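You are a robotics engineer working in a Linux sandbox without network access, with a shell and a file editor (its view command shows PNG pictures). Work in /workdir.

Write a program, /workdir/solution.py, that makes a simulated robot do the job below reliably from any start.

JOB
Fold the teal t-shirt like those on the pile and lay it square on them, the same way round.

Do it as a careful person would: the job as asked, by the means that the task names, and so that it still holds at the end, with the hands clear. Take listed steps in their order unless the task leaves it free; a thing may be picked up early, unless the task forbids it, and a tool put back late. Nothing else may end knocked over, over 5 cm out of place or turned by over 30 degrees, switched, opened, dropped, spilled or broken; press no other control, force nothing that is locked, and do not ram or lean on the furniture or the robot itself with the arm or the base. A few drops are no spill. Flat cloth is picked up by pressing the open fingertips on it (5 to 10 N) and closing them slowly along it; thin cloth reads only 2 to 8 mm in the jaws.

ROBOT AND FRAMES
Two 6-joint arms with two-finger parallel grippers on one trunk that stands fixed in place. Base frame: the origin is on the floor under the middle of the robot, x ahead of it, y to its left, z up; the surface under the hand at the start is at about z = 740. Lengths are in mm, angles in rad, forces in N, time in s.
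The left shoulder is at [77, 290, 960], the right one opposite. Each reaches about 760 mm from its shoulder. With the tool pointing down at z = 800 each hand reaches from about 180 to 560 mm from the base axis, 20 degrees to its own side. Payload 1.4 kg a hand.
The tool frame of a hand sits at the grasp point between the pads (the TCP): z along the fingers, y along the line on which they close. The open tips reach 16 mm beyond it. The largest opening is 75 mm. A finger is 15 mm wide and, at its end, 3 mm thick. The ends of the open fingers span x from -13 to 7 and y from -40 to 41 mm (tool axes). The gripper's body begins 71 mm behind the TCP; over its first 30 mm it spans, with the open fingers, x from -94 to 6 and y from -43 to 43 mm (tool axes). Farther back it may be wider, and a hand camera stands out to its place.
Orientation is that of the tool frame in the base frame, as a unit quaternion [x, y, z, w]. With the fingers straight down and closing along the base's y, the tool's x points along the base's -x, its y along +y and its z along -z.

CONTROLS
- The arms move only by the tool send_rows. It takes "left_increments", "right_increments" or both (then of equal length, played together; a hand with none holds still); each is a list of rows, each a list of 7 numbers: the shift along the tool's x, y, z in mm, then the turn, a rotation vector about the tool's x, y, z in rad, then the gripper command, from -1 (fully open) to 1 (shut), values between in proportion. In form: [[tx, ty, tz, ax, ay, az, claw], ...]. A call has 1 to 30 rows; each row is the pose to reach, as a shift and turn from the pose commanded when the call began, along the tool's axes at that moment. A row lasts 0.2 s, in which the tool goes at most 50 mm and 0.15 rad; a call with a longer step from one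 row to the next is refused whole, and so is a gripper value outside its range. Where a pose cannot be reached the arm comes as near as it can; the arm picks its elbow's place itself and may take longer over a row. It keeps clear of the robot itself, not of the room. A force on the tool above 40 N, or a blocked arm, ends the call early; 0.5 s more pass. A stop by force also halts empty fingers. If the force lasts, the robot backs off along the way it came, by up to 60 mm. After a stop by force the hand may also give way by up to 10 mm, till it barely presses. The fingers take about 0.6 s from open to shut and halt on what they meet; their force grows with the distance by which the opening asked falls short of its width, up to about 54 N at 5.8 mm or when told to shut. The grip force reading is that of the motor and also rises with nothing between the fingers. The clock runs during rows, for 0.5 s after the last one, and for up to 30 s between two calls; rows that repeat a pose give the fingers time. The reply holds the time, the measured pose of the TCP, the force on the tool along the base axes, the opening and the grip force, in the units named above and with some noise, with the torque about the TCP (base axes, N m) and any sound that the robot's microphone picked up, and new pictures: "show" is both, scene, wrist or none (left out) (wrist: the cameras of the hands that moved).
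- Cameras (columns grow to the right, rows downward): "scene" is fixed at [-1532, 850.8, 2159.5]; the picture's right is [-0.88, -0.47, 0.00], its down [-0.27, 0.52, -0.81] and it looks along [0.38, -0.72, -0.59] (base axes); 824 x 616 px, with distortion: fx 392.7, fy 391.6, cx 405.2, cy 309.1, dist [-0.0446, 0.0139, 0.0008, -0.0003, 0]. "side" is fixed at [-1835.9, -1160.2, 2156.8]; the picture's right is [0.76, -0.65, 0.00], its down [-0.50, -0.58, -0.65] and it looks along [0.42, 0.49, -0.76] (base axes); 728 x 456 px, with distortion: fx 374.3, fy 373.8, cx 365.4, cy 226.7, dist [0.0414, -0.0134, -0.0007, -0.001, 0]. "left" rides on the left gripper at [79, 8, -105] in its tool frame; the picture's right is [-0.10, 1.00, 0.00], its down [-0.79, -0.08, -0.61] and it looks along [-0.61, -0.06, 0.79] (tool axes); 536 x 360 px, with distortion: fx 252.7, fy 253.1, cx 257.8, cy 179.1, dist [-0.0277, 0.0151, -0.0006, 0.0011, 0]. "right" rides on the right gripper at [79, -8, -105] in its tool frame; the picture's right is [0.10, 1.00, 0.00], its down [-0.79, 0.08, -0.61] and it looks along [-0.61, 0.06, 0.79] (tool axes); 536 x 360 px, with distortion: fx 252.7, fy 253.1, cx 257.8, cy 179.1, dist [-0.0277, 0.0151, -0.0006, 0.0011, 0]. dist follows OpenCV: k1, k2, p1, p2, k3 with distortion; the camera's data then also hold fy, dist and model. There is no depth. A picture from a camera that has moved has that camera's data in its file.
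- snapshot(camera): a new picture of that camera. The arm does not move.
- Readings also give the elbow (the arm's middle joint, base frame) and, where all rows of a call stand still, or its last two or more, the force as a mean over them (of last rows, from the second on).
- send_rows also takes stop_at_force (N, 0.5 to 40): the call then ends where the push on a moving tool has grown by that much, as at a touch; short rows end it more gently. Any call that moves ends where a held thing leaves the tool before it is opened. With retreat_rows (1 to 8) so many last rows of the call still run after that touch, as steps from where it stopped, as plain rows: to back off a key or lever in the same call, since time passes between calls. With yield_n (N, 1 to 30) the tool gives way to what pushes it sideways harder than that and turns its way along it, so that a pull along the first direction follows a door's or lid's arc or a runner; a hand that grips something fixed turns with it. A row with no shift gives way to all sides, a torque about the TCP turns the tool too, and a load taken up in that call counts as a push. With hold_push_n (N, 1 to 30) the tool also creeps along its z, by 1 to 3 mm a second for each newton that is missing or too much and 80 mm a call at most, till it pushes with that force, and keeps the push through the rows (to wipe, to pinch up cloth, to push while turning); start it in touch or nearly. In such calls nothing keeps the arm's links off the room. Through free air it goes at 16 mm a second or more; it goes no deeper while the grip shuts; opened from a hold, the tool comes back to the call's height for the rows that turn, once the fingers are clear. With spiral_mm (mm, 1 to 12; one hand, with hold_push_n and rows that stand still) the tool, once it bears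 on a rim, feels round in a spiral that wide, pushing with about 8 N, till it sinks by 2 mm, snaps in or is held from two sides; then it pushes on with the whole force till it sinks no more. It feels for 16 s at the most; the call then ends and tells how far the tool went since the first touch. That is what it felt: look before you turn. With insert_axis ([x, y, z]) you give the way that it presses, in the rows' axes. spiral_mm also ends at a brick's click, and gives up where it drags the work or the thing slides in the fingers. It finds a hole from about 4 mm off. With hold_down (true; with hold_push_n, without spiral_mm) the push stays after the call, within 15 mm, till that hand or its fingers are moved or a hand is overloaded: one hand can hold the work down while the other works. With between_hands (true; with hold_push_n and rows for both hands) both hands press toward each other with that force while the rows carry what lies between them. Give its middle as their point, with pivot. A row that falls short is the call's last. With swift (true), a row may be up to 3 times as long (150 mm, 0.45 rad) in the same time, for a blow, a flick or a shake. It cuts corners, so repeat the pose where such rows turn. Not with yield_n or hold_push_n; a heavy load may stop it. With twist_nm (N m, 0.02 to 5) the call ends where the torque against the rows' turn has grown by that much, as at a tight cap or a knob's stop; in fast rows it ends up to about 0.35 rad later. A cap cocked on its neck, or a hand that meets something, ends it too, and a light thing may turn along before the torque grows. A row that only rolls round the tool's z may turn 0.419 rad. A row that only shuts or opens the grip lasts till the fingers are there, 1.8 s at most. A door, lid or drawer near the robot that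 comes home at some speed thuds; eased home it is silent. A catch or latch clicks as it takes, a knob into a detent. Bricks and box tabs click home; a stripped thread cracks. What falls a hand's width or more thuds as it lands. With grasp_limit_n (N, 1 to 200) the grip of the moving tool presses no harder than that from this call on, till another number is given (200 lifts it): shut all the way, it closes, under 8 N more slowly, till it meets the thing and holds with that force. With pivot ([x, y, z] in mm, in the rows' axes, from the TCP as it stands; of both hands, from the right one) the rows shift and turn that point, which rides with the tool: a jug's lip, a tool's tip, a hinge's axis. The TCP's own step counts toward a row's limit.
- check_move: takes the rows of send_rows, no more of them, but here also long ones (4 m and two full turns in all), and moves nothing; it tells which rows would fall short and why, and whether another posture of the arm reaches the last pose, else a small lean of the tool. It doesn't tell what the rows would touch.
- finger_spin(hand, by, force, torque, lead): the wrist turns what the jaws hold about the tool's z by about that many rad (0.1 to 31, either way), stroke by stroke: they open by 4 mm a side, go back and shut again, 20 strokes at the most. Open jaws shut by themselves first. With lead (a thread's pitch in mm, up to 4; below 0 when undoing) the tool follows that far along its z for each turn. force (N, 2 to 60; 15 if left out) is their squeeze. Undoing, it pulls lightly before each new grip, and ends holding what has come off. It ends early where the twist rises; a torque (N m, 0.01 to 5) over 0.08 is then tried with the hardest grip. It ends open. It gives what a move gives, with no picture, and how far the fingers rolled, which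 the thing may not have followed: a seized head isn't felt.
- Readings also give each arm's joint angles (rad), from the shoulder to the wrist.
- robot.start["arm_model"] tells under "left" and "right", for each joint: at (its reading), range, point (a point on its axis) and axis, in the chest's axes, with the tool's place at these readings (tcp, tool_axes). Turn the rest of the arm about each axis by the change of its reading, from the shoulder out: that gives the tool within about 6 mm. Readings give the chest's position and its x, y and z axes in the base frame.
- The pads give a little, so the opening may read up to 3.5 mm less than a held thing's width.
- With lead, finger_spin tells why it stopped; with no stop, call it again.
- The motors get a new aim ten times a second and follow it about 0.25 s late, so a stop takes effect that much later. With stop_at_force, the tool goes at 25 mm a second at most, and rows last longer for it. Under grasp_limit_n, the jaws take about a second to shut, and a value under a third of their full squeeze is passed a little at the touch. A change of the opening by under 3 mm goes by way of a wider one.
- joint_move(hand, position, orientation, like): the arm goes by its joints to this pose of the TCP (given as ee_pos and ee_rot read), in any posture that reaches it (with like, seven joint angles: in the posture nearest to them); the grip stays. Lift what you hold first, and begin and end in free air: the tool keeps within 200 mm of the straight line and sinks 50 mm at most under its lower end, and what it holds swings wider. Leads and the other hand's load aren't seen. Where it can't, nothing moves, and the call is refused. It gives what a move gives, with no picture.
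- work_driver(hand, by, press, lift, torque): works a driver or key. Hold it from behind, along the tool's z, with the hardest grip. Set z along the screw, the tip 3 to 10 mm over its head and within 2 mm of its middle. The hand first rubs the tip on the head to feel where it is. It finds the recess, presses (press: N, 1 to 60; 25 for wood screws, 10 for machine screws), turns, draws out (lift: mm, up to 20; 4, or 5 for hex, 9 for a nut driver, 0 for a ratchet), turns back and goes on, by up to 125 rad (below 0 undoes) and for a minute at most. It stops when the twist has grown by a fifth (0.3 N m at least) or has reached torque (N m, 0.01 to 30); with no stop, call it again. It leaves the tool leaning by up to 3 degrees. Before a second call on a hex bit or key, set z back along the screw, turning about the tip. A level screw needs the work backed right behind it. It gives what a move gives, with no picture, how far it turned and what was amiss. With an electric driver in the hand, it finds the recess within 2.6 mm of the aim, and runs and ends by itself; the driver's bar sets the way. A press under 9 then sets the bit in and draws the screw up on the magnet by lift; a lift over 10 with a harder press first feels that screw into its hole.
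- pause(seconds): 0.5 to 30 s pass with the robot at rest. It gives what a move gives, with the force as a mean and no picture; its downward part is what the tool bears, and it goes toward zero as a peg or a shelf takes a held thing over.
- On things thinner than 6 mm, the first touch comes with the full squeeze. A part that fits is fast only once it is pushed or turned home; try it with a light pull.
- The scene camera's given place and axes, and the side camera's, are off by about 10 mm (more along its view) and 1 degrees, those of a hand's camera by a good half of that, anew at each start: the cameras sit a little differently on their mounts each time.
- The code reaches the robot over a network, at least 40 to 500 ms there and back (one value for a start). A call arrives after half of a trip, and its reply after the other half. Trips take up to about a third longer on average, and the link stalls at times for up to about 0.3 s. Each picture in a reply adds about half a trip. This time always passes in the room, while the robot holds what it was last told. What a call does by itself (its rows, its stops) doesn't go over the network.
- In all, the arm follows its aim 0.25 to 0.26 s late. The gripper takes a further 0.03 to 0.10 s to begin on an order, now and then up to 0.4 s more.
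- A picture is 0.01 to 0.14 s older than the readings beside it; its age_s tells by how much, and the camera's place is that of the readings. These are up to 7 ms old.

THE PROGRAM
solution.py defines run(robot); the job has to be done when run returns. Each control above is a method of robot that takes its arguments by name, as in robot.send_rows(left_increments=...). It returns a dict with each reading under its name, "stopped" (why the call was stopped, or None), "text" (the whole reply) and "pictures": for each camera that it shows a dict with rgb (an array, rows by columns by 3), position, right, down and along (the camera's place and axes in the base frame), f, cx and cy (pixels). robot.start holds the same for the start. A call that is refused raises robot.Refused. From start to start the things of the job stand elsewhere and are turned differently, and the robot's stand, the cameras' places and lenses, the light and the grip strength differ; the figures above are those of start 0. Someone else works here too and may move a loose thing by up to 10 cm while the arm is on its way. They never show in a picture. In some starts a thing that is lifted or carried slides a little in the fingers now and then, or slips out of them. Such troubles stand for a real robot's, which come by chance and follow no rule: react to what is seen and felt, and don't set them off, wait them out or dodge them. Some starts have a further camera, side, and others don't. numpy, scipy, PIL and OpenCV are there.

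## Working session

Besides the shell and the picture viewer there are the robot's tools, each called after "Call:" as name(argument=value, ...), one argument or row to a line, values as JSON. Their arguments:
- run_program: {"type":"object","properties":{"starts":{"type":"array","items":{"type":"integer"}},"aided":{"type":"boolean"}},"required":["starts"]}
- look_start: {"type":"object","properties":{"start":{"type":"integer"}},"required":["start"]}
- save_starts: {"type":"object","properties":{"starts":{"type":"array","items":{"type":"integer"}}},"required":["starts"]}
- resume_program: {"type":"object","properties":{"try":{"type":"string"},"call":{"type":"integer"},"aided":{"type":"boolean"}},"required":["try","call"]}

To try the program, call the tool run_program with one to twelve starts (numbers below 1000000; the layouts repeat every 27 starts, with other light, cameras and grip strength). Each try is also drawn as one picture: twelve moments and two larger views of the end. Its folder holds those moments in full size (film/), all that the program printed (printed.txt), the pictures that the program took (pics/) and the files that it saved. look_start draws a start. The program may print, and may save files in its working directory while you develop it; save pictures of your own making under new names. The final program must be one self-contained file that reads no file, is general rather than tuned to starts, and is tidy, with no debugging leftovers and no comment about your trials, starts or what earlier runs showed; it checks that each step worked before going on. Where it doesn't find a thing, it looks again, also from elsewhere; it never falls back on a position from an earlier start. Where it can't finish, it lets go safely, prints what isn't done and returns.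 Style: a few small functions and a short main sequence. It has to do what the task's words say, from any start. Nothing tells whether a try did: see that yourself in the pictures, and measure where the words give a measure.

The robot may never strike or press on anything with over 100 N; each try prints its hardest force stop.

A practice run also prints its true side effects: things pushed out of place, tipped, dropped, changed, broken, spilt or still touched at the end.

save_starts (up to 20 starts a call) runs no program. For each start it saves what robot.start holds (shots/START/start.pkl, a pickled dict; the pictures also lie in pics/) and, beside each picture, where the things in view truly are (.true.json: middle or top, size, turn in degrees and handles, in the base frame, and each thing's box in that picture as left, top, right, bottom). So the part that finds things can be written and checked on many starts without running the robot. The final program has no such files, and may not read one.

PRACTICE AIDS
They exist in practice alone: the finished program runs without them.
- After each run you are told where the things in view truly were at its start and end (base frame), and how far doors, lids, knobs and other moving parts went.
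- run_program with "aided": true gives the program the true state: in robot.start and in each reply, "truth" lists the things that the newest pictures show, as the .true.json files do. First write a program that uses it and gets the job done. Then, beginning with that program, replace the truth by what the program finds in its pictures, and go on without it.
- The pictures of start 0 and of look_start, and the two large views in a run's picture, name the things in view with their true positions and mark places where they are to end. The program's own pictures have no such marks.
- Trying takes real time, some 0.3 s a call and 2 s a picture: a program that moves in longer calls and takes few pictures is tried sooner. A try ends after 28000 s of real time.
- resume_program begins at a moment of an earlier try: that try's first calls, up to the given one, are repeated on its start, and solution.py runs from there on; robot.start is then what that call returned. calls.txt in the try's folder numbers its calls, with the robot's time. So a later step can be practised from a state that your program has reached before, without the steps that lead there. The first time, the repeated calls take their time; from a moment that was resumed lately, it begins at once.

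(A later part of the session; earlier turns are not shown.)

View /workdir/dev/all0.png

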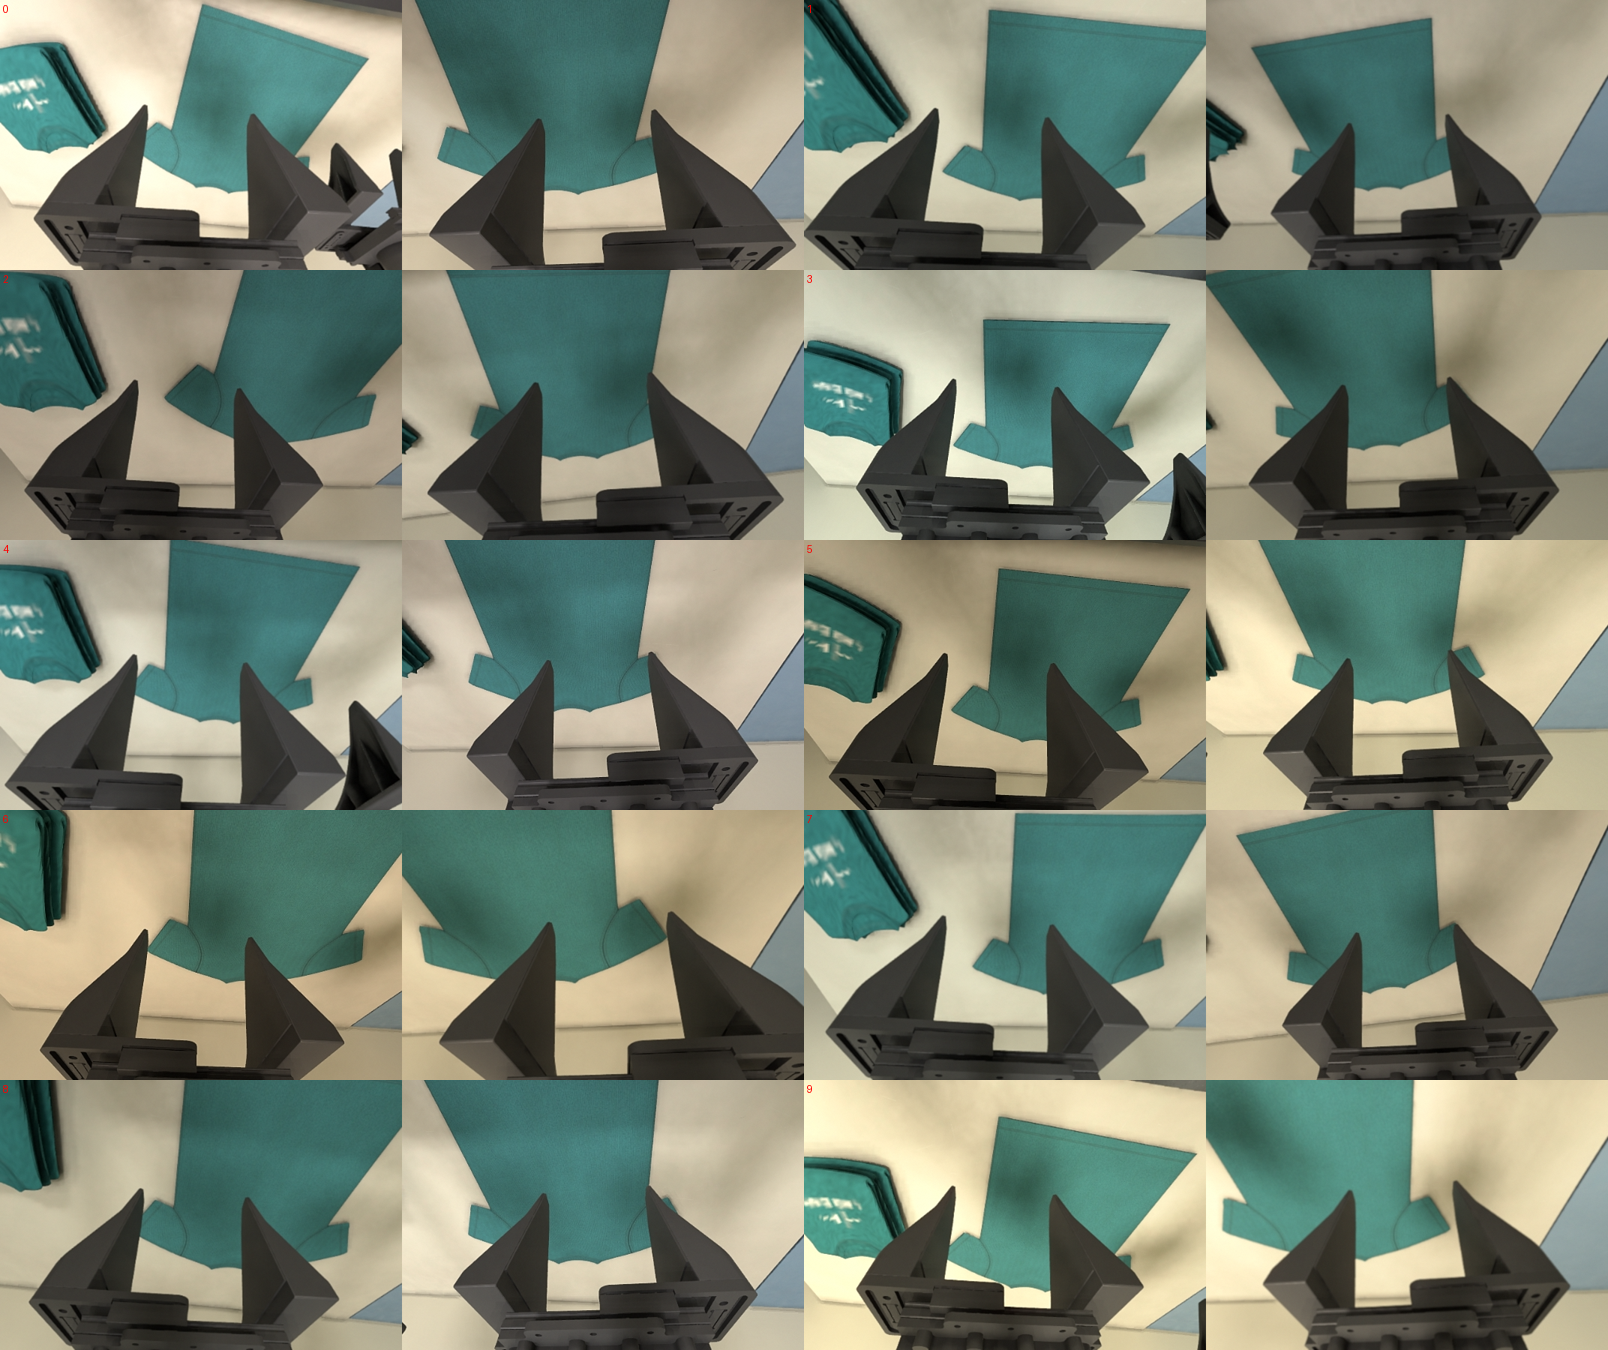

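View /workdir/dev/all10.png

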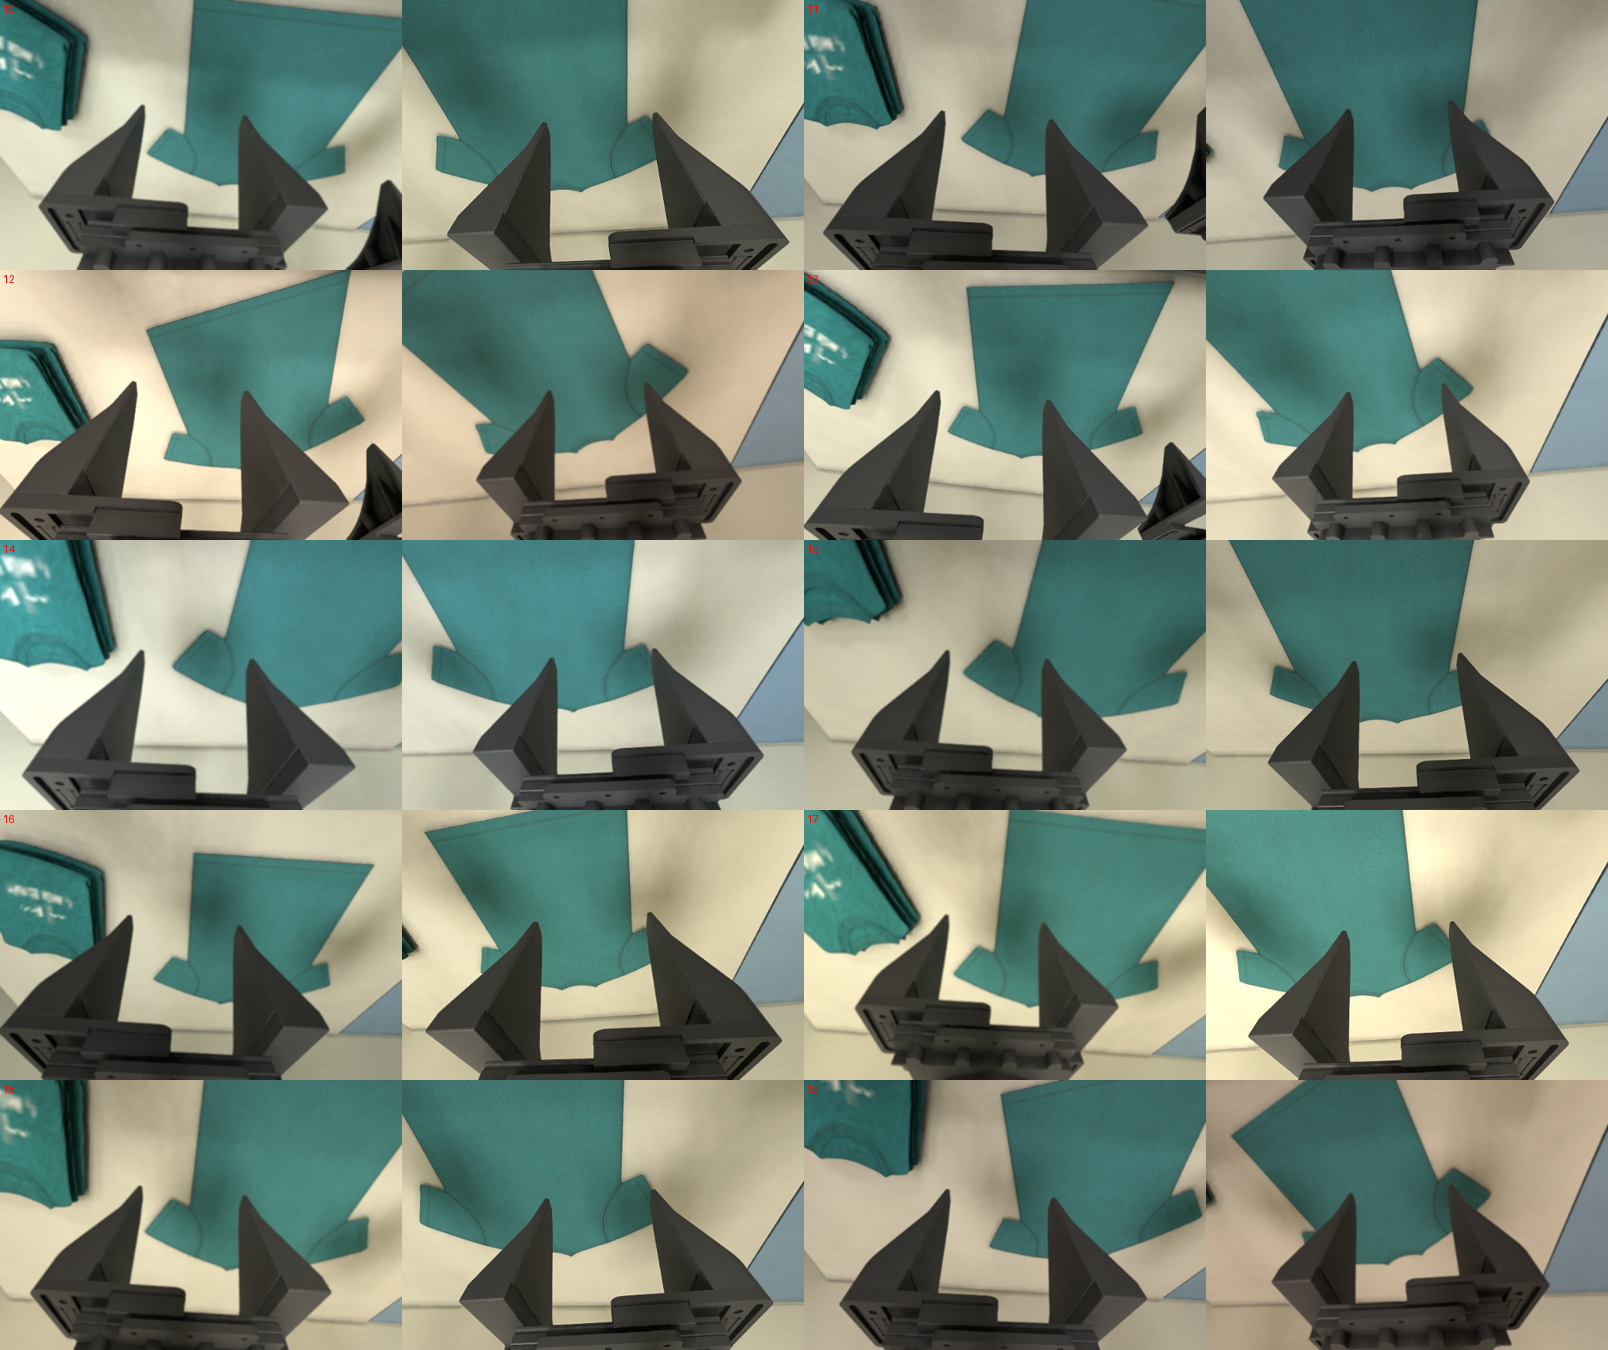

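```bash
cd /workdir; cat > dev/kin.py <<'E'
import numpy as np
from scipy.spatial.transform import Rotation as Rot
def rotv(v): return Rot.from_rotvec(v).as_matrix()
def axrot(a,t):
    K=np.array([[0,-a[2],a[1]],[a[2],0,-a[0]],[-a[1],a[0],0]])
    return np.eye(3)+np.sin(t)*K+(1-np.cos(t))*K@K
class Kin:
    J=[0,1,3,4,5,6]
    def __init__(s,start,side):
        m=start['arm_model'][side]; C=np.array(start['chest axes']).T; c=np.array(start['chest position'])
        s.at=np.array(m['at'])[s.J]; s.lim=np.array(m['range'])[s.J]
        s.pt=np.array(m['point'])[s.J]@C.T+c; s.ax=np.array(m['axis'])[s.J]@C.T
        s.ax/=np.linalg.norm(s.ax,axis=1)[:,None]
        s.tcp=C@m['tcp']+c; s.R=Rot.from_matrix(C@np.array(m['tool_axes']).T).as_matrix()
    def fk(s,q):
        R=np.eye(3); t=np.zeros(3); P=[];A=[]
        for i in range(6):
            P.append(R@s.pt[i]+t); A.append(R@s.ax[i])
            Q=axrot(s.ax[i],q[i]-s.at[i]); t=t+R@(s.pt[i]-Q@s.pt[i]); R=R@Q
        return R@s.tcp+t,R@s.R,np.array(P),np.array(A)
    def ik(s,p,R,q=None,margin=0.03):
        q=s.at.copy() if q is None else q.copy()
        for _ in range(60):
            p0,R0,P,A=s.fk(q)
            e=np.r_[p-p0,200*Rot.from_matrix(R@R0.T).as_rotvec()]
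            if np.linalg.norm(e)<0.2: break
            Jm=np.vstack([np.cross(A,p0-P).T,200*A.T])
            d=np.linalg.solve(Jm.T@Jm+100*np.eye(6),Jm.T@e)
            d*=min(1,0.4/np.abs(d).max())
            q=np.clip(q+d,s.lim[:,0]+margin,s.lim[:,1]-margin)
        return q,np.linalg.norm(e)
DOWN=np.diag([-1.,1,-1])
def pose(yaw=0,lean=0,toward=None):
    """fingers down, turned by yaw; the tips lean by `lean` toward the azimuth `toward` (degrees)"""
    toward=yaw if toward is None else toward
    a=np.radians(toward)
    return rotv(np.radians(lean)*np.array([np.sin(a),-np.cos(a),0]))@rotv([0,0,np.radians(yaw)])@DOWN
E
cat > dev/reach.py <<'E'
import pickle,sys
sys.path.insert(0,'dev')
from kin import *
d=pickle.load(open('shots/0/start.pkl','rb'))
k=Kin(d,'right')
p,R,P,A=k.fk(k.at); print(np.round(P),np.round(np.linalg.norm(np.diff(P,axis=0),axis=1)))
print(pose(0,30))
for z in (756,850,950):
  for yaw in (0,45,90,-90):
    out=[]
    for lean in (0,10,20,30,45,60,75,90):
        ok=[]
        q=None
        for r in range(100,800,10):
            q,e=k.ik(np.array([60+r,-300,z]),pose(yaw,lean,0),q)
            if e<1: ok.append(r)
        out.append((lean,min(ok),max(ok)) if ok else (lean,))
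    print(z,yaw,out)
E
python3 dev/reach.py
```

```text
[[  60. -300.  919.]
 [  75. -287.  960.]
 [ 114. -253. 1219.]
 [ 301.  -88. 1257.]
 [ 331.  -62. 1183.]
 [ 301.  -87. 1148.]] [ 46. 264. 252.  84.  53.]
[[-0.8660254  0.         0.5      ]
 [ 0.         1.         0.       ]
 [-0.5        0.        -0.8660254]]
756 0 [(0, 100, 490), (10, 110, 530), (20, 150, 570), (30, 200, 610), (45, 260, 670), (60,), (75,), (90,)]
756 45 [(0, 100, 500), (10, 120, 540), (20, 160, 580), (30, 200, 620), (45, 260, 680), (60, 340, 720), (75, 130, 140), (90,)]
756 90 [(0, 100, 530), (10, 140, 570), (20, 190, 610), (30, 230, 650), (45, 270, 700), (60, 100, 730), (75, 100, 150), (90, 100, 160)]
756 -90 [(0, 100, 530), (10, 140, 570), (20, 190, 610), (30, 230, 650), (45, 270, 700), (60, 100, 730), (75, 100, 740), (90, 100, 160)]
850 0 [(0, 100, 470), (10, 100, 510), (20, 100, 560), (30, 100, 600), (45, 140, 660), (60, 520, 720), (75, 350, 750), (90, 540, 770)]
850 45 [(0, 100, 480), (10, 100, 530), (20, 100, 570), (30, 100, 610), (45, 100, 670), (60, 100, 720), (75, 380, 760), (90,)]
850 90 [(0, 100, 510), (10, 100, 560), (20, 100, 600), (30, 100, 640), (45, 100, 700), (60, 100, 740), (75, 100, 760), (90, 100, 160)]
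850 -90 [(0, 100, 510), (10, 100, 560), (20, 100, 600), (30, 100, 640), (45, 100, 700), (60, 100, 740), (75, 100, 760), (90, 100, 160)]
950 0 [(0, 100, 410), (10, 100, 470), (20, 100, 520), (30, 100, 570), (45, 100, 630), (60, 160, 700), (75, 480, 740), (90,)]
950 45 [(0, 100, 420), (10, 100, 480), (20, 100, 530), (30, 100, 580), (45, 110, 650), (60, 130, 710), (75, 290, 750), (90, 370, 770)]
950 90 [(0, 100, 450), (10, 100, 520), (20, 100, 570), (30, 100, 610), (45, 120, 680), (60, 140, 730), (75, 150, 760), (90, 100, 770)]
950 -90 [(0, 100, 450), (10, 100, 520), (20, 100, 570), (30, 100, 610), (45, 120, 680), (60, 140, 730), (75, 150, 760), (90, 100, 770)]
```

Call:
look_start(
  start=3,
)

```text
clock: 0.0
left_ee_pos: [338.8, 205.5, 973.9]
left_ee_rot: [0.004, 1.0, 0.004, 0.002]
left_wrist_force: [0.5, 0.4, -0.3]
left_moment: [0.02, -0.02, 0.03]
left_gripper_width: 74.9
left_grasp_force: 0.1
left_joint angles: [0.29, 0.244, 0.0, 1.574, 1.321, 1.578, 0.281]
left_elbow: [139.4, 275.9, 1214.9]
right_ee_pos: [266.3, -51.8, 985.7]
right_ee_rot: [-0.009, 1.0, -0.001, 0.002]
right_wrist_force: [-0.8, -0.4, 0.0]
right_moment: [0.05, -0.01, -0.01]
right_gripper_width: 75.0
right_grasp_force: 0.0
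right_joint angles: [0.785, 0.312, 0.0, 1.44, 1.389, 1.574, 0.766]
right_elbow: [132.6, -229.0, 1210.0]
chest position: [0.0, 0.0, 960.0]
chest axes: [[1.0, -0.0004, 0.0], [0.0004, 1.0, 0.0], [0.0, 0.0, 1.0]]
pictures: runs/003_start3/pics/000_scene.png, runs/003_start3/pics/000_right.png, runs/003_start3/pics/000_left.png, runs/003_start3/pics/000_side.png
```

```bash
cd /workdir; cat > dev/base.py <<'E'
import time, pickle
SIDES=('left','right')
class Bot:
    def __init__(s,robot,cmd=None):
        s.r=robot; s.last=robot.start; s.n=0
        s.p={h:np.array(robot.start[h+'_ee_pos'],float) for h in SIDES}
        s.R={h:Rot.from_quat(robot.start[h+'_ee_rot']).as_matrix() for h in SIDES}
        s.g={h:-1. if robot.start[h+'_gripper_width']>20 else 1. for h in SIDES}
    def pos(s,h): return np.array(s.last[h+'_ee_pos'])
    def rot(s,h): return Rot.from_quat(s.last[h+'_ee_rot']).as_matrix()
    def send(s,paths,tag='',**kw):
        n=max(len(v) for v in paths.values())
        for i in range(0,n,30):
            a={}
            for h,w in paths.items():
                w=(list(w)+[w[-1]]*n)[i:min(i+30,n)]
                a[h+'_increments']=[[*map(float,s.R[h].T@(p-s.p[h])),*map(float,Rot.from_matrix(s.R[h].T@R).as_rotvec()),float(g)] for p,R,g in w]
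                s.p[h],s.R[h],s.g[h]=np.array(w[-1][0],float),w[-1][1],w[-1][2]
            k=dict(kw)
            if i+30<n: k.pop('show',None)
            t=time.time()
            s.last=s.r.send_rows(**a,**k)
            print('--',tag,'clock',s.last['clock'],'real %.1f'%(time.time()-t),'stopped',s.last['stopped'])
            for h in paths:
                print('   ',h,'cmd',s.p[h].round(1),'at',s.pos(h),'drot',np.degrees(Rot.from_matrix(s.rot(h)@s.R[h].T).as_rotvec()).round(1),'F',s.last[h+'_wrist_force'],'w',s.last[h+'_gripper_width'],s.last[h+'_grasp_force'])
            extra=[l for l in s.last['text'].split('\n') if not l.startswith(('left_','right_','chest','clock'))]
            if extra: print('    ',extra)
        return s.last
    def line(s,h,p=None,R=None,g=None,n=None,step=35,frm=None):
        p0,R0,g0=frm or (s.p[h],s.R[h],s.g[h])
        p=p0 if p is None else np.array(p,float); R=R0 if R is None else R; g=g0 if g is None else g
        v=Rot.from_matrix(R@R0.T).as_rotvec()
        n=n or int(max(1,np.ceil(np.linalg.norm(p-p0)/step),np.ceil(np.linalg.norm(v)/0.13)))
        return [(p0+(p-p0)*t,rotv(v*t)@R0,g0+(g-g0)*t) for t in np.arange(1,n+1)/n]
    def go(s,h,p=None,R=None,g=None,n=None,step=35,tag='',hold=0,**kw):
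        w=s.line(h,p,R,g,n,step)
        return s.send({h:w+[w[-1]]*hold},tag,**kw)
    def keep(s,name,r=None):
        pickle.dump(r or s.last,open(name+'.pkl','wb'))
def thing(r,name):
    return [t for t in r['truth'] if t['name']==name]
E
cat > dev/e1.py <<'E'
def run(robot):
    b=Bot(robot)
    print(robot.start['truth'])
    b.go('right',[400,-393,960],pose(0,-20),show='wrist',hold=2,tag='over pile'); b.keep('a')
    b.go('right',[430,-393,870],pose(0,-20),show='wrist',hold=2,tag='over pile'); b.keep('b')
    b.go('right',[260,-360,800],pose(0,20),show='wrist',hold=2,tag='near side'); b.keep('c')
    b.go('right',[300,-230,900],pose(-70,0),tag='')
    b.go('right',[370,-230,800],pose(-70,10),show='wrist',hold=2,tag='left side'); b.keep('d')
    b.go('right',[370,-100,900],pose(0,0))
    b.go('right',[260,-80,780],pose(0,0),hold=2,show='wrist')
    b.go('right',[260,-80,740],stop_at_force=5,tag='touch',show='wrist')
    print(b.last['text'])
    b.p['right']=b.pos('right')
    b.go('right',n=5,hold_push_n=7,tag='press')
    print(b.last['text'])
    b.go('right',g=1,n=12,hold=2,hold_push_n=7,tag='pinch',show='wrist')
    print(b.last['text'])
    b.go('right',b.p['right']+[0,0,100],step=15,hold=2,tag='lift',show='both')
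    print(b.last['text'],b.last['truth'])
    b.go('left',[330,200,900],pose(-90,0),show='wrist')
E
cat > dev/mk.sh <<'E'
#!/bin/bash
cd /workdir; cat dev/kin.py dev/base.py "$@" > solution.py; python3 -m py_compile solution.py
E
chmod +x dev/mk.sh; dev/mk.sh dev/e1.py
```

```text
(no output)
```

Call:
run_program(
  starts=[0],
  aided=true,
)

```text
start 0: the program ran to its end; ended at 17 s after 12 calls; force stops 0; side effects: none; picture: runs/004_start0/film.png
truly, at the start (base frame, mm): teal t-shirt middle [437.0, 44.0, 742.0]; folded teal t-shirt middle [410.0, -393.0, 792.0], turned -72.0 degrees; folded teal t-shirt middle [421.0, -392.0, 771.0], turned -71.0 degrees; folded teal t-shirt middle [413.0, -387.0, 750.0], turned -73.0 degrees
truly, at the end (base frame, mm): teal t-shirt middle [437.0, 44.0, 742.0]; folded teal t-shirt middle [410.0, -393.0, 792.0], turned -72.0 degrees; folded teal t-shirt middle [421.0, -392.0, 771.0], turned -71.0 degrees; folded teal t-shirt middle [413.0, -387.0, 750.0], turned -73.0 degrees
ow 3 (row 3: the arm would meet the robot's body; short by 0.0 mm and 0.0 rad)
right joints allow a turn about the tool's z of: [0.698, 0.0]
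chest position: [0.0, -0.0, 960.0]
chest axes: [[1.0, 0.0, 0.0], [0.0, 1.0, 0.0], [0.0, 0.0, 1.0]]
-- lift clock 16.5 real 3.6 stopped None
    right cmd [334.    7.1 985.6] at [329.5   3.9 883.7] drot [ -1.   -9.  -26.6] F [-0.2, -2.8, -1.4] w 0.0 41.5
     ['right hand out of reach, approached as far as the arm can: row 2 (row 2: the arm would meet the other arm; short by 14.0 mm and 0.0 rad)', "right joints allow a turn about the tool's z of: [0.698, 0.0]"]
clock: 16.5
left_ee_pos: [306.3, 126.7, 950.5]
left_ee_rot: [0.006, 1.0, -0.006, -0.002]
left_wrist_force: [-0.3, -0.4, 0.1]
left_moment: [-0.01, -0.04, -0.02]
left_gripper_width: 75.0
left_grasp_force: 0.1
left_joint angles: [0.532, 0.257, 0.0, 1.653, 1.229, 1.559, 0.522]
left_elbow: [136.3, 256.2, 1216.3]
right_ee_pos: [329.5, 3.9, 883.7]
right_ee_rot: [0.23, 0.97, -0.009, 0.078]
right_wrist_force: [-0.2, -2.8, -1.4]
right_moment: [0.0, -0.07, 0.0]
right_gripper_width: 0.0
right_grasp_force: 41.5
right_joint angles: [0.801, 0.548, 0.0, 1.491, 1.04, 1.712, 1.26]
right_elbow: [168.6, -189.7, 1185.5]
right hand out of reach, approached as far as the arm can: row 2 (row 2: the arm would meet the other arm; short by 14.0 mm and 0.0 rad)
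right joints allow a turn about the tool's z of: [0.698, 0.0]
chest position: [0.0, -0.0, 960.0]
chest axes: [[1.0, 0.0, 0.0], [0.0, 1.0, 0.0], [0.0, 0.0, 1.0]] [{'name': 'teal t-shirt', 'centre': [437.0, 44.0, 742.0], 'corners': [[523.0, -219.0, 743.0], [579.0, 282.0, 743.0], [225.0, 235.0, 742.0], [189.0, -96.0, 742.0]], 'top_z': 749.0}, {'name': 'folded teal t-shirt', 'centre': [410.0, -393.0, 792.0], 'size': [189.0, 229.0, 21.0], 'yaw': -72.0, 'tilt': 0, 'foot_top_z': [782.0, 802.0]}, {'name': 'folded teal t-shirt', 'centre': [421.0, -392.0, 771.0], 'size': [189.0, 229.0, 21.0], 'yaw': -71.0, 'tilt': 0, 'foot_top_z': [758.0, 783.0]}, {'name': 'folded teal t-shirt', 'centre': [413.0, -387.0, 750.0], 'size': [189.0, 229.0, 21.0], 'yaw': -73.0, 'tilt': 0, 'foot_top_z': [738.0, 762.0]}]
--  clock 17.4 real 2.3 stopped None
    left cmd [330. 200. 900.] at [307.5 129.2 950.4] drot [-0.4  0.6 86.7] F [0.0, -0.1, 0.8] w 75.0 0.0
     ['left hand out of reach, approached as far as the arm can: row 1 (row 1: the arm would meet the other arm; short by 4.0 mm and 0.07 rad)', "left joints allow a turn about the tool's z of: [0.0, -1.571]"]
```

```bash
cd /workdir; ls -R runs/004_start0 | head -60; cut -c1-260 runs/004_start0/printed.txt | grep -v -E '^(left_|right_|chest)' | head -50; cat runs/004_start0/calls.txt | cut -c1-200
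```

```text
runs/004_start0:
a.pkl
b.pkl
c.pkl
calls.txt
d.pkl
film
film.png
pics
printed.txt
solution.py

runs/004_start0/film:
00_0s.png
01_0s.png
02_5s.png
03_5s.png
04_5s.png
05_12s.png
06_12s.png
07_16s.png
08_16s.png
09_16s.png
10_17s.png
11_17s.png

runs/004_start0/pics:
000_left.json
000_left.png
000_right.json
000_right.png
000_scene.json
000_scene.png
000_side.json
000_side.png
001_right.json
001_right.png
002_right.json
002_right.png
003_right.json
003_right.png
006_right.json
006_right.png
009_right.json
009_right.png
010_right.json
010_right.png
012_right.json
012_right.png
013_right.json
013_right.png
013_scene.json
013_scene.png
014_left.json
014_left.png
[{'name': 'teal t-shirt', 'centre': [437.0, 44.0, 742.0], 'corners': [[523.0, -219.0, 743.0], [579.0, 282.0, 743.0], [225.0, 235.0, 742.0], [189.0, -96.0, 742.0]], 'top_z': 749.0}, {'name': 'folded teal t-shirt', 'centre': [410.0, -393.0, 792.0], 'size': [189.
-- over pile clock 1.8 real 3.0 stopped None
    right cmd [ 400. -393.  960.] at [ 327.2 -239.5  989.3] drot [ -0.  -11.2  -0.2] F [-3.4, 0.2, -1.6] w 74.9 0.0
     ['right hand out of reach, approached as far as the arm can: row 6 (row 6: joint 4 at its end (1 is at the shoulder); short by 35.0 mm and 0.035 rad)', "right joints allow a turn about the tool's z of: [1.92, -2.269]"]
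-- over pile clock 3.5 real 2.7 stopped None
    right cmd [ 430. -393.  870.] at [ 371.9 -236.9  909.2] drot [  0.2 -10.5   0.2] F [-1.1, -0.1, 0.9] w 74.9 0.1
     ["right joints allow a turn about the tool's z of: [1.92, -2.269]"]
-- near side clock 5.3 real 3.1 stopped None
    right cmd [ 260. -360.  800.] at [ 232.2 -210.6  814.8] drot [ 0.1 -3.1  1.5] F [1.3, 0.1, -1.1] w 74.9 0.0
     ["right hand out of reach, approached as far as the arm can: row 6 (row 6: the arm would meet the robot's body; short by 22.0 mm and 0.087 rad)", "right joints allow a turn about the tool's z of: [0.698, -0.873]"]
--  clock 7.9 real 2.6 stopped None
    right cmd [ 300. -230.  900.] at [269.6 -84.3 921.8] drot [ 0.6 -7.3  2.2] F [-1.1, -1.8, -0.9] w 74.9 0.0
     ["right joints allow a turn about the tool's z of: [0.0, -4.189]"]
-- left side clock 9.7 real 2.6 stopped None
    right cmd [ 370. -230.  800.] at [336.  -76.7 829.7] drot [ 1.  -4.4  0.2] F [-2.0, -1.0, 1.4] w 74.9 0.2
     ["right joints allow a turn about the tool's z of: [0.175, -1.92]"]
--  clock 11.8 real 2.0 stopped None
    right cmd [ 370. -100.  900.] at [343.3  -2.3 896.2] drot [ -0.   -9.9 -28.4] F [-2.1, -1.8, -0.8] w 74.9 0.1
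     ['right hand out of reach, approached as far as the arm can: row 7 (row 7: the arm would meet the other arm; short by 14.0 mm and 0.105 rad)', "right joints allow a turn about the tool's z of: [0.698, 0.0]"]
--  clock 12.6 real 2.5 stopped None
    right cmd [260. -80. 780.] at [333.4   6.2 886. ] drot [ -0.3  -9.5 -26.4] F [0.4, -0.5, -0.2] w 74.9 0.0
     ['right hand out of reach, approached as far as the arm can: row 1 (row 1: the arm would meet the other arm; short by 13.0 mm and 0.0 rad)', "right joints allow a turn about the tool's z of: [0.698, 0.0]"]
-- touch clock 13.4 real 1.6 stopped None
    right cmd [260. -80. 740.] at [334.    7.1 885.6] drot [ -0.   -9.6 -26.5] F [1.1, -0.1, 0.4] w 74.9 0.0
     ['right hand out of reach, approached as far as the arm can: row 1 (row 1: the arm would meet the other arm; short by 21.0 mm and 0.0 rad)', "right joints allow a turn about the tool's z of: [0.698, 0.0]"]
clock: 13.4
right hand out of reach, approached as far as the arm can: row 1 (row 1: the arm would meet the other arm; short by 21.0 mm and 0.0 rad)
right joints allow a turn about the tool's z of: [0.698, 0.0]
-- press clock 14.3 real 1.1 stopped None
    right cmd [334.    7.1 885.6] at [333.9   7.1 885.5] drot [ -0.   -9.6 -26.5] F [-0.5, -0.2, 1.0] w 74.9 0.1
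     ["right hand out of reach, approached as far as the arm can: row 1 (row 1: the arm would meet the robot's body; short by 0.0 mm and 0.0 rad)", "right joints allow a turn about the tool's z of: [0.698, 0.0]"]
clock: 14.3
right hand out of reach, approached as far as the arm can: row 1 (row 1: the arm would meet the robot's body; short by 0.0 mm and 0.0 rad)
right joints allow a turn about the tool's z of: [0.698, 0.0]
-- pinch clock 15.5 real 2.4 stopped None
    right cmd [334.    7.1 885.6] at [332.8   6.4 882.1] drot [ -0.2  -9.5 -26.6] F [0.1, 0.2, 0.5] w 56.0 0.1
     ["right hand out of reach, approached as far as the arm can: row 3 (row 3: the arm would meet the robot's body; short by 0.0 mm and 0.0 rad)", "right joints allow a turn about the tool's z of: [0.698, 0.0]"]
clock: 15.5
right hand out of reach, approached as far as the arm can: row 3 (row 3: the arm would meet the robot's body; short by 0.0 mm and 0.0 rad)
right joints allow a turn about the tool's z of: [0.698, 0.0]
-- lift clock 16.5 real 3.6 stopped None
    right cmd [334.    7.1 985.6] at [329.5   3.9 883.7] drot [ -1.   -9.  -26.6] F [-0.2, -2.8, -1.4] w 0.0 41.5
     ['right hand out of reach, approached as far as the arm can: row 2 (row 2: the arm would meet the other arm; short by 14.0 mm and 0.0 rad)', "right joints allow a turn about the tool's z of: [0.698, 0.0]"]
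clock: 16.5
right hand out of reach, approached as far as the arm can: row 2 (row 2: the arm would meet the other arm; short by 14.0 mm and 0.0 rad)
right joints allow a turn about the tool's z of: [0.698, 0.0]
--  clock 17.4 real 2.3 stopped None
    left cmd [330. 200. 900.] at [307.5 129.2 950.4] drot [-0.4  0.6 86.7] F [0.0, -0.1, 0.8] w 75.0 0.0
     ['left hand out of reach, approached as far as the arm can: row 1 (row 1: the arm would meet the other arm; short by 4.0 mm and 0.07 rad)', "left joints allow a turn about the tool's z of: [0.0, -1.571]"]
1 1.8 s send_rows
2 3.5 s send_rows
3 5.3 s send_rows
4 7.9 s send_rows
5 9.7 s send_rows
6 11.8 s send_rows
7 12.6 s send_rows
8 13.4 s send_rows
9 14.3 s send_rows
10 15.5 s send_rows
11 16.5 s send_rows
12 17.4 s send_rows
```

View /workdir/runs/004_start0/film.png

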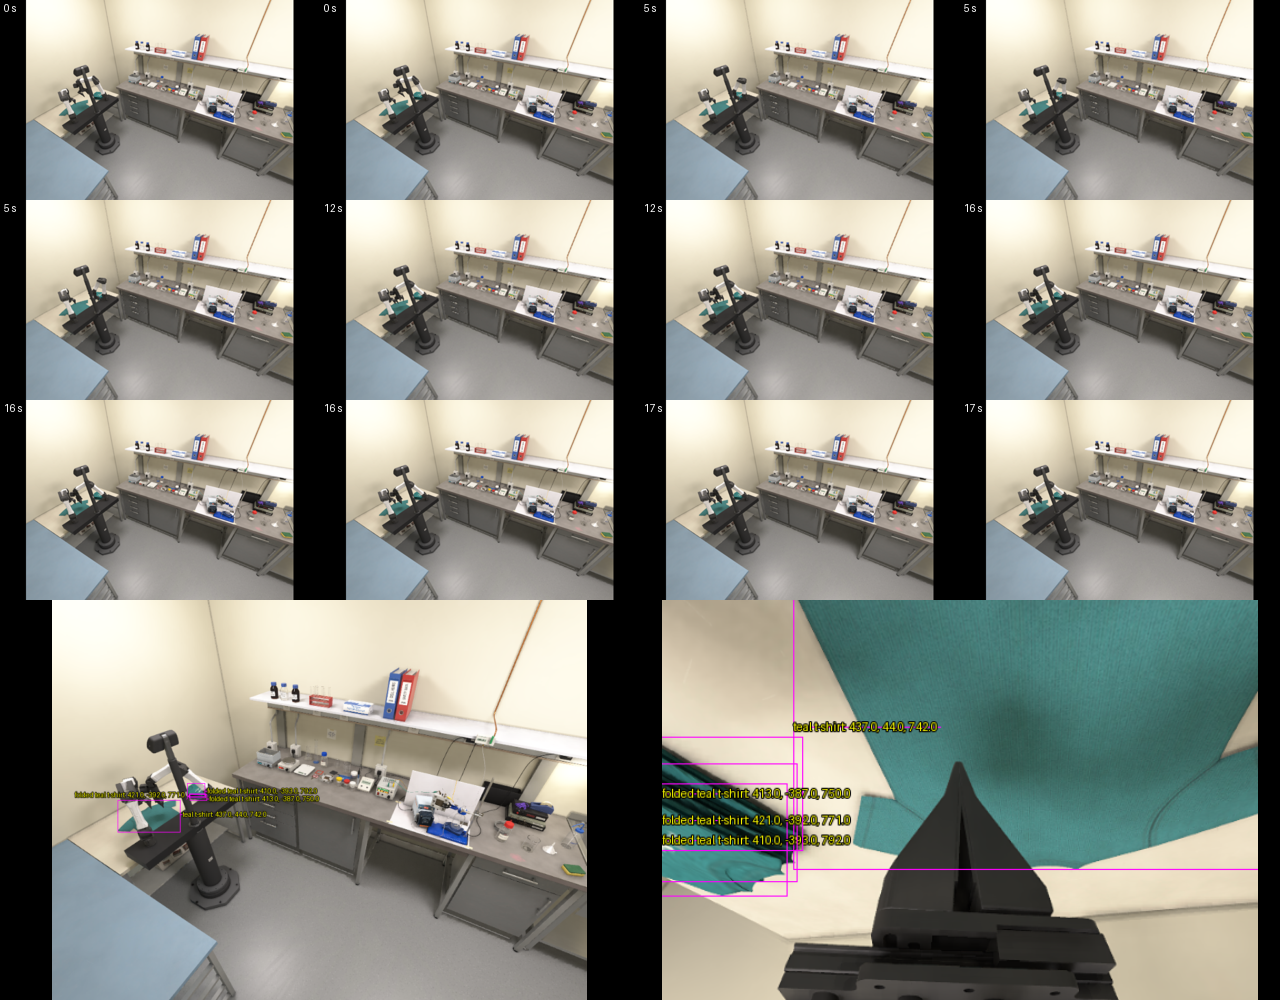

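```bash
cd /workdir; cat > dev/sheet.py <<'E'
import sys,glob,os,numpy as np
from PIL import Image,ImageDraw
# usage: sheet.py out cols scale files...
out,cols,sc=sys.argv[1],int(sys.argv[2]),float(sys.argv[3])
ims=[]
for f in sys.argv[4:]:
    im=Image.open(f).convert('RGB'); im=im.resize((int(im.width*sc),int(im.height*sc)),Image.LANCZOS)
    ImageDraw.Draw(im).text((3,3),os.path.basename(f)[:-4],fill=(255,0,0)); ims.append(im)
w=max(i.width for i in ims);h=max(i.height for i in ims)
S=Image.new('RGB',(w*cols,h*((len(ims)+cols-1)//cols)))
for k,i in enumerate(ims): S.paste(i,(k%cols*w,k//cols*h))
S.save(out)
E
python3 dev/sheet.py dev/s.png 2 1.2 runs/004_start0/pics/00[1236]_right.png
cat > dev/reach2.py <<'E'
import pickle,sys
sys.path.insert(0,'dev')
from kin import *
d=pickle.load(open('shots/0/start.pkl','rb'))
k=Kin(d,'right')
for z in (756,850,900,950,1000,1050,1100,1150,1200,1250):
    out=[]
    for lean in (-30,-20,-10,0,10,20,30,45,60,75,90):
        ok=[]
        q=None
        for r in range(100,800,20):
            q,e=k.ik(np.array([60+r,-300,z]),pose(0,lean,0),q)
            if e<1: ok.append(r)
        if ok: out.append(f'{lean}:{min(ok)}-{max(ok)}')
    print(z,' '.join(out))
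E
python3 dev/reach2.py
```

```text
756 -30:100-340 -20:100-400 -10:100-440 0:100-480 10:120-520 20:160-560 30:200-600 45:260-660
850 -30:100-300 -20:100-360 -10:100-420 0:100-460 10:100-500 20:100-560 30:100-600 45:140-660 75:360-740 90:540-760
900 -30:100-240 -20:100-320 -10:100-380 0:100-440 10:100-500 20:100-540 30:100-580 45:120-640
950 -30:100-120 -20:100-240 -10:100-320 0:100-400 10:100-460 20:100-520 30:100-560 45:100-620 60:160-700
1000 0:120-340 10:100-420 20:100-480 30:100-540 45:100-600 60:120-680
1050 10:180-340 20:120-440 30:100-500 45:100-580 60:100-660
1100 20:220-340 30:140-440 45:100-540 60:100-620 75:100-680 90:200-740
1150 30:240-340 45:120-480 60:100-580 75:100-660 90:140-720
1200 45:180-420 60:100-520 75:100-620 90:100-680
1250 60:140-460 75:100-560 90:100-640
```

View /workdir/dev/s.png

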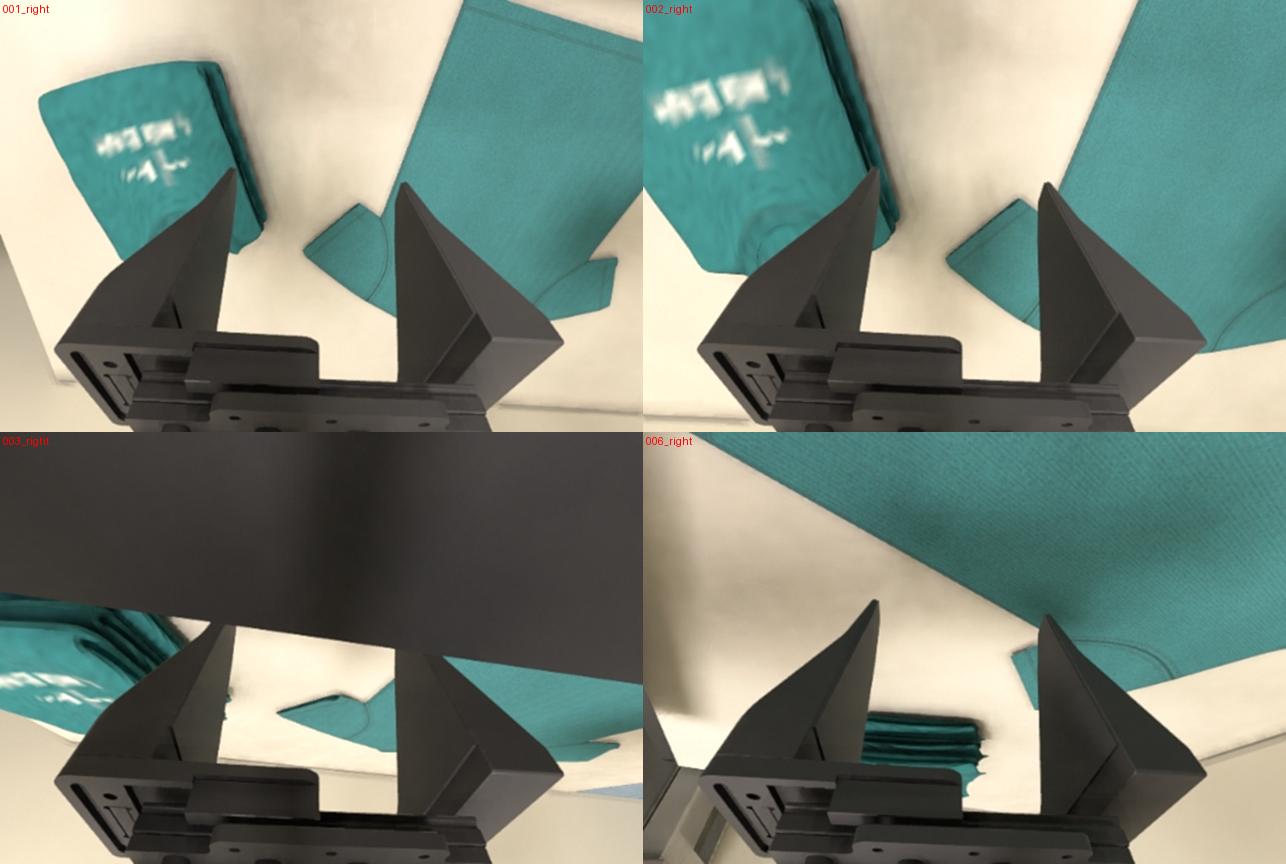

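```bash
cd /workdir; cat > dev/e1.py <<'E'
def run(robot):
    b=Bot(robot)
    b.go('left',[330,330,950],pose(0,0))
    b.go('right',[400,-393,920],pose(0,0),show='wrist',hold=2,tag='over pile'); b.keep('a')
    b.go('right',[370,-290,830],pose(-70,30),show='wrist',hold=2,tag='left side'); b.keep('d')
    b.go('right',[370,-100,900],pose(0,0))
    b.go('left',[330,200,830],pose(-90,20))
    b.go('right',[330,-70,780],pose(0,0),hold=2,show='wrist')
    b.go('right',[330,-70,740],stop_at_force=5,tag='touch',show='wrist')
    print(b.last['text'])
    b.p['right']=b.pos('right')
    b.go('right',n=5,hold_push_n=7,tag='press')
    robot.snapshot(camera='left')
    b.go('right',g=1,n=12,hold=2,hold_push_n=7,tag='pinch',show='wrist')
    robot.snapshot(camera='left')
    b.go('right',b.p['right']+[0,0,40],step=15,hold=2,tag='lift',show='wrist')
    robot.snapshot(camera='left')
    b.go('right',b.p['right']+[0,20,80],step=15,hold=2,tag='lift',show='wrist')
    robot.snapshot(camera='left')
    print(b.last['truth'])
    b.go('right',g=-1,n=5,hold=2,tag='open',show='wrist')
    robot.snapshot(camera='left')
E
dev/mk.sh dev/e1.py
```

```text
(no output)
```

Call:
run_program(
  starts=[0],
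  aided=true,
)

```text
start 0: the program ran to its end; ended at 34 s after 17 calls; force stops 0; side effects: none; picture: runs/005_start0/film.png
truly, at the start (base frame, mm): teal t-shirt middle [437.0, 44.0, 742.0]; folded teal t-shirt middle [410.0, -393.0, 792.0], turned -72.0 degrees; folded teal t-shirt middle [421.0, -392.0, 771.0], turned -71.0 degrees; folded teal t-shirt middle [413.0, -387.0, 750.0], turned -73.0 degrees
truly, at the end (base frame, mm): teal t-shirt middle [422.0, 26.0, 746.0]; folded teal t-shirt middle [410.0, -393.0, 792.0], turned -72.0 degrees; folded teal t-shirt middle [421.0, -392.0, 771.0], turned -71.0 degrees; folded teal t-shirt middle [413.0, -387.0, 750.0], turned -73.0 degrees
.0
left_joint angles: [0.293, 0.166, 0.0, 2.224, 0.632, 1.251, -1.243]
left_elbow: [121.3, 283.1, 1220.4]
right_ee_pos: [338.3, -70.7, 760.3]
right_ee_rot: [-0.001, 1.0, 0.0, 0.012]
right_wrist_force: [0.7, -1.7, 4.7]
right_moment: [0.19, -0.03, -0.03]
right_gripper_width: 74.8
right_grasp_force: 0.0
right_joint angles: [0.625, 0.717, 0.0, 1.766, 0.637, 1.587, 0.623]
right_elbow: [222.2, -187.9, 1158.9]
right joints allow a turn about the tool's z of: [1.396, -2.793]
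chest position: [0.0, -0.0, 960.0]
chest axes: [[1.0, 0.0, 0.0], [0.0, 1.0, 0.0], [0.0, 0.0, 1.0]]
stopped in row 2 (right hand): the force on the tool changed by as much as was asked; the commanded pose now lies on the row's line, as far along as the tool got
-- press clock 20.4 real 15.9 stopped None
    right cmd [338.3 -70.7 760.3] at [338.5 -70.6 759.8] drot [ 0.  -1.5  0.1] F [-0.4, -2.0, 4.1] w 74.8 0.0
     ["right joints allow a turn about the tool's z of: [1.396, -2.793]"]
-- pinch clock 26.3 real 60.6 stopped None
    right cmd [338.3 -70.7 760.3] at [341.5 -63.6 757.9] drot [ 1.8 -1.9  0.1] F [-1.6, -1.8, 7.6] w 3.7 53.8
     ["right joints allow a turn about the tool's z of: [1.396, -2.793]"]
-- lift clock 28.1 real 19.7 stopped None
    right cmd [338.3 -70.7 800.3] at [333.5 -69.9 767.5] drot [ 0.5 -0.2  0.1] F [1.5, 0.7, -1.1] w 3.7 53.8
     ["right joints allow a turn about the tool's z of: [1.396, -2.793]"]
-- lift clock 30.5 real 32.8 stopped None
    right cmd [338.3 -50.7 880.3] at [333.1 -51.7 844.7] drot [-0.   0.3  0.2] F [0.3, 0.3, -0.8] w 3.7 54.0
     ["right joints allow a turn about the tool's z of: [1.396, -2.793]"]
[{'name': 'teal t-shirt', 'centre': [422.0, 27.0, 757.0], 'corners': [[271.0, -127.0, 743.0], [617.0, -53.0, 742.0], [545.0, 267.0, 743.0], [216.0, 189.0, 742.0]], 'top_z': 848.0}, {'name': 'folded teal t-shirt', 'centre': [410.0, -393.0, 792.0], 'size': [189.0, 229.0, 21.0], 'yaw': -72.0, 'tilt': 0, 'foot_top_z': [782.0, 802.0]}, {'name': 'folded teal t-shirt', 'centre': [421.0, -392.0, 771.0], 'size': [189.0, 229.0, 21.0], 'yaw': -71.0, 'tilt': 0, 'foot_top_z': [758.0, 783.0]}, {'name': 'folded teal t-shirt', 'centre': [413.0, -387.0, 750.0], 'size': [189.0, 229.0, 21.0], 'yaw': -73.0, 'tilt': 0, 'foot_top_z': [738.0, 762.0]}]
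-- open clock 33.6 real 24.7 stopped None
    right cmd [338.3 -50.7 880.3] at [331.9 -54.3 845.6] drot [-0.8  0.6  0.2] F [0.9, -1.0, -0.7] w 74.7 0.0
     ["right joints allow a turn about the tool's z of: [1.396, -2.793]"]
```

```bash
cd /workdir; grep -A1 '^--' runs/005_start0/printed.txt | cut -c1-200 | head -24; ls runs/005_start0/pics/*.png; python3 dev/sheet.py dev/s.png 3 1 $(ls runs/005_start0/pics/*.png | grep -v 000_)
```

```text
--  clock 1.9 real 1.9 stopped None
    left cmd [330. 330. 950.] at [325.1 325.1 949.6] drot [-0.3  1.1  1.7] F [-0.7, 1.0, 0.0] w 75.0 0.1
--
-- over pile clock 5.0 real 5.2 stopped None
    right cmd [ 400. -393.  920.] at [ 394.9 -389.4  921.9] drot [ 0.1  0.3 -0.6] F [-1.7, 1.0, 0.0] w 74.9 0.1
--
-- left side clock 8.3 real 4.8 stopped None
    right cmd [ 370. -290.  830.] at [ 370.6 -287.8  832.4] drot [1.1 0.3 0.8] F [0.2, -0.7, -1.1] w 74.9 0.1
--
--  clock 11.2 real 2.8 stopped None
    right cmd [ 370. -100.  900.] at [ 376.7 -101.9  902.8] drot [-0.  -2.5 -2.2] F [-2.1, -0.7, -0.4] w 74.9 0.0
--
--  clock 14.3 real 4.6 stopped None
    left cmd [330. 200. 830.] at [331.3 205.2 837.6] drot [0.9 0.1 2.5] F [0.6, 1.0, 1.3] w 75.0 0.0
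--
--  clock 16.1 real 3.5 stopped None
    right cmd [330. -70. 780.] at [336.  -71.8 788.5] drot [-0.2 -1.1  0.2] F [-0.3, -1.2, 1.1] w 74.9 0.1
--
-- touch clock 18.8 real 15.0 stopped stopped in row 2 (right hand): the force on the tool changed by as much as was asked; the commanded pose now lies on the row's line, as far along as the tool got
    right cmd [330. -70. 740.] at [338.3 -70.7 760.3] drot [ 0.  -1.4  0.1] F [0.7, -1.7, 4.7] w 74.8 0.0
--
-- press clock 20.4 real 15.9 stopped None
    right cmd [338.3 -70.7 760.3] at [338.5 -70.6 759.8] drot [ 0.  -1.5  0.1] F [-0.4, -2.0, 4.1] w 74.8 0.0
--
runs/005_start0/pics/000_left.png
runs/005_start0/pics/000_right.png
runs/005_start0/pics/000_scene.png
runs/005_start0/pics/000_side.png
runs/005_start0/pics/002_right.png
runs/005_start0/pics/004_right.png
runs/005_start0/pics/008_right.png
runs/005_start0/pics/009_right.png
runs/005_start0/pics/012_left.png
runs/005_start0/pics/013_right.png
runs/005_start0/pics/015_left.png
runs/005_start0/pics/016_right.png
runs/005_start0/pics/017_left.png
runs/005_start0/pics/018_right.png
runs/005_start0/pics/019_left.png
runs/005_start0/pics/020_right.png
runs/005_start0/pics/022_left.png
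```

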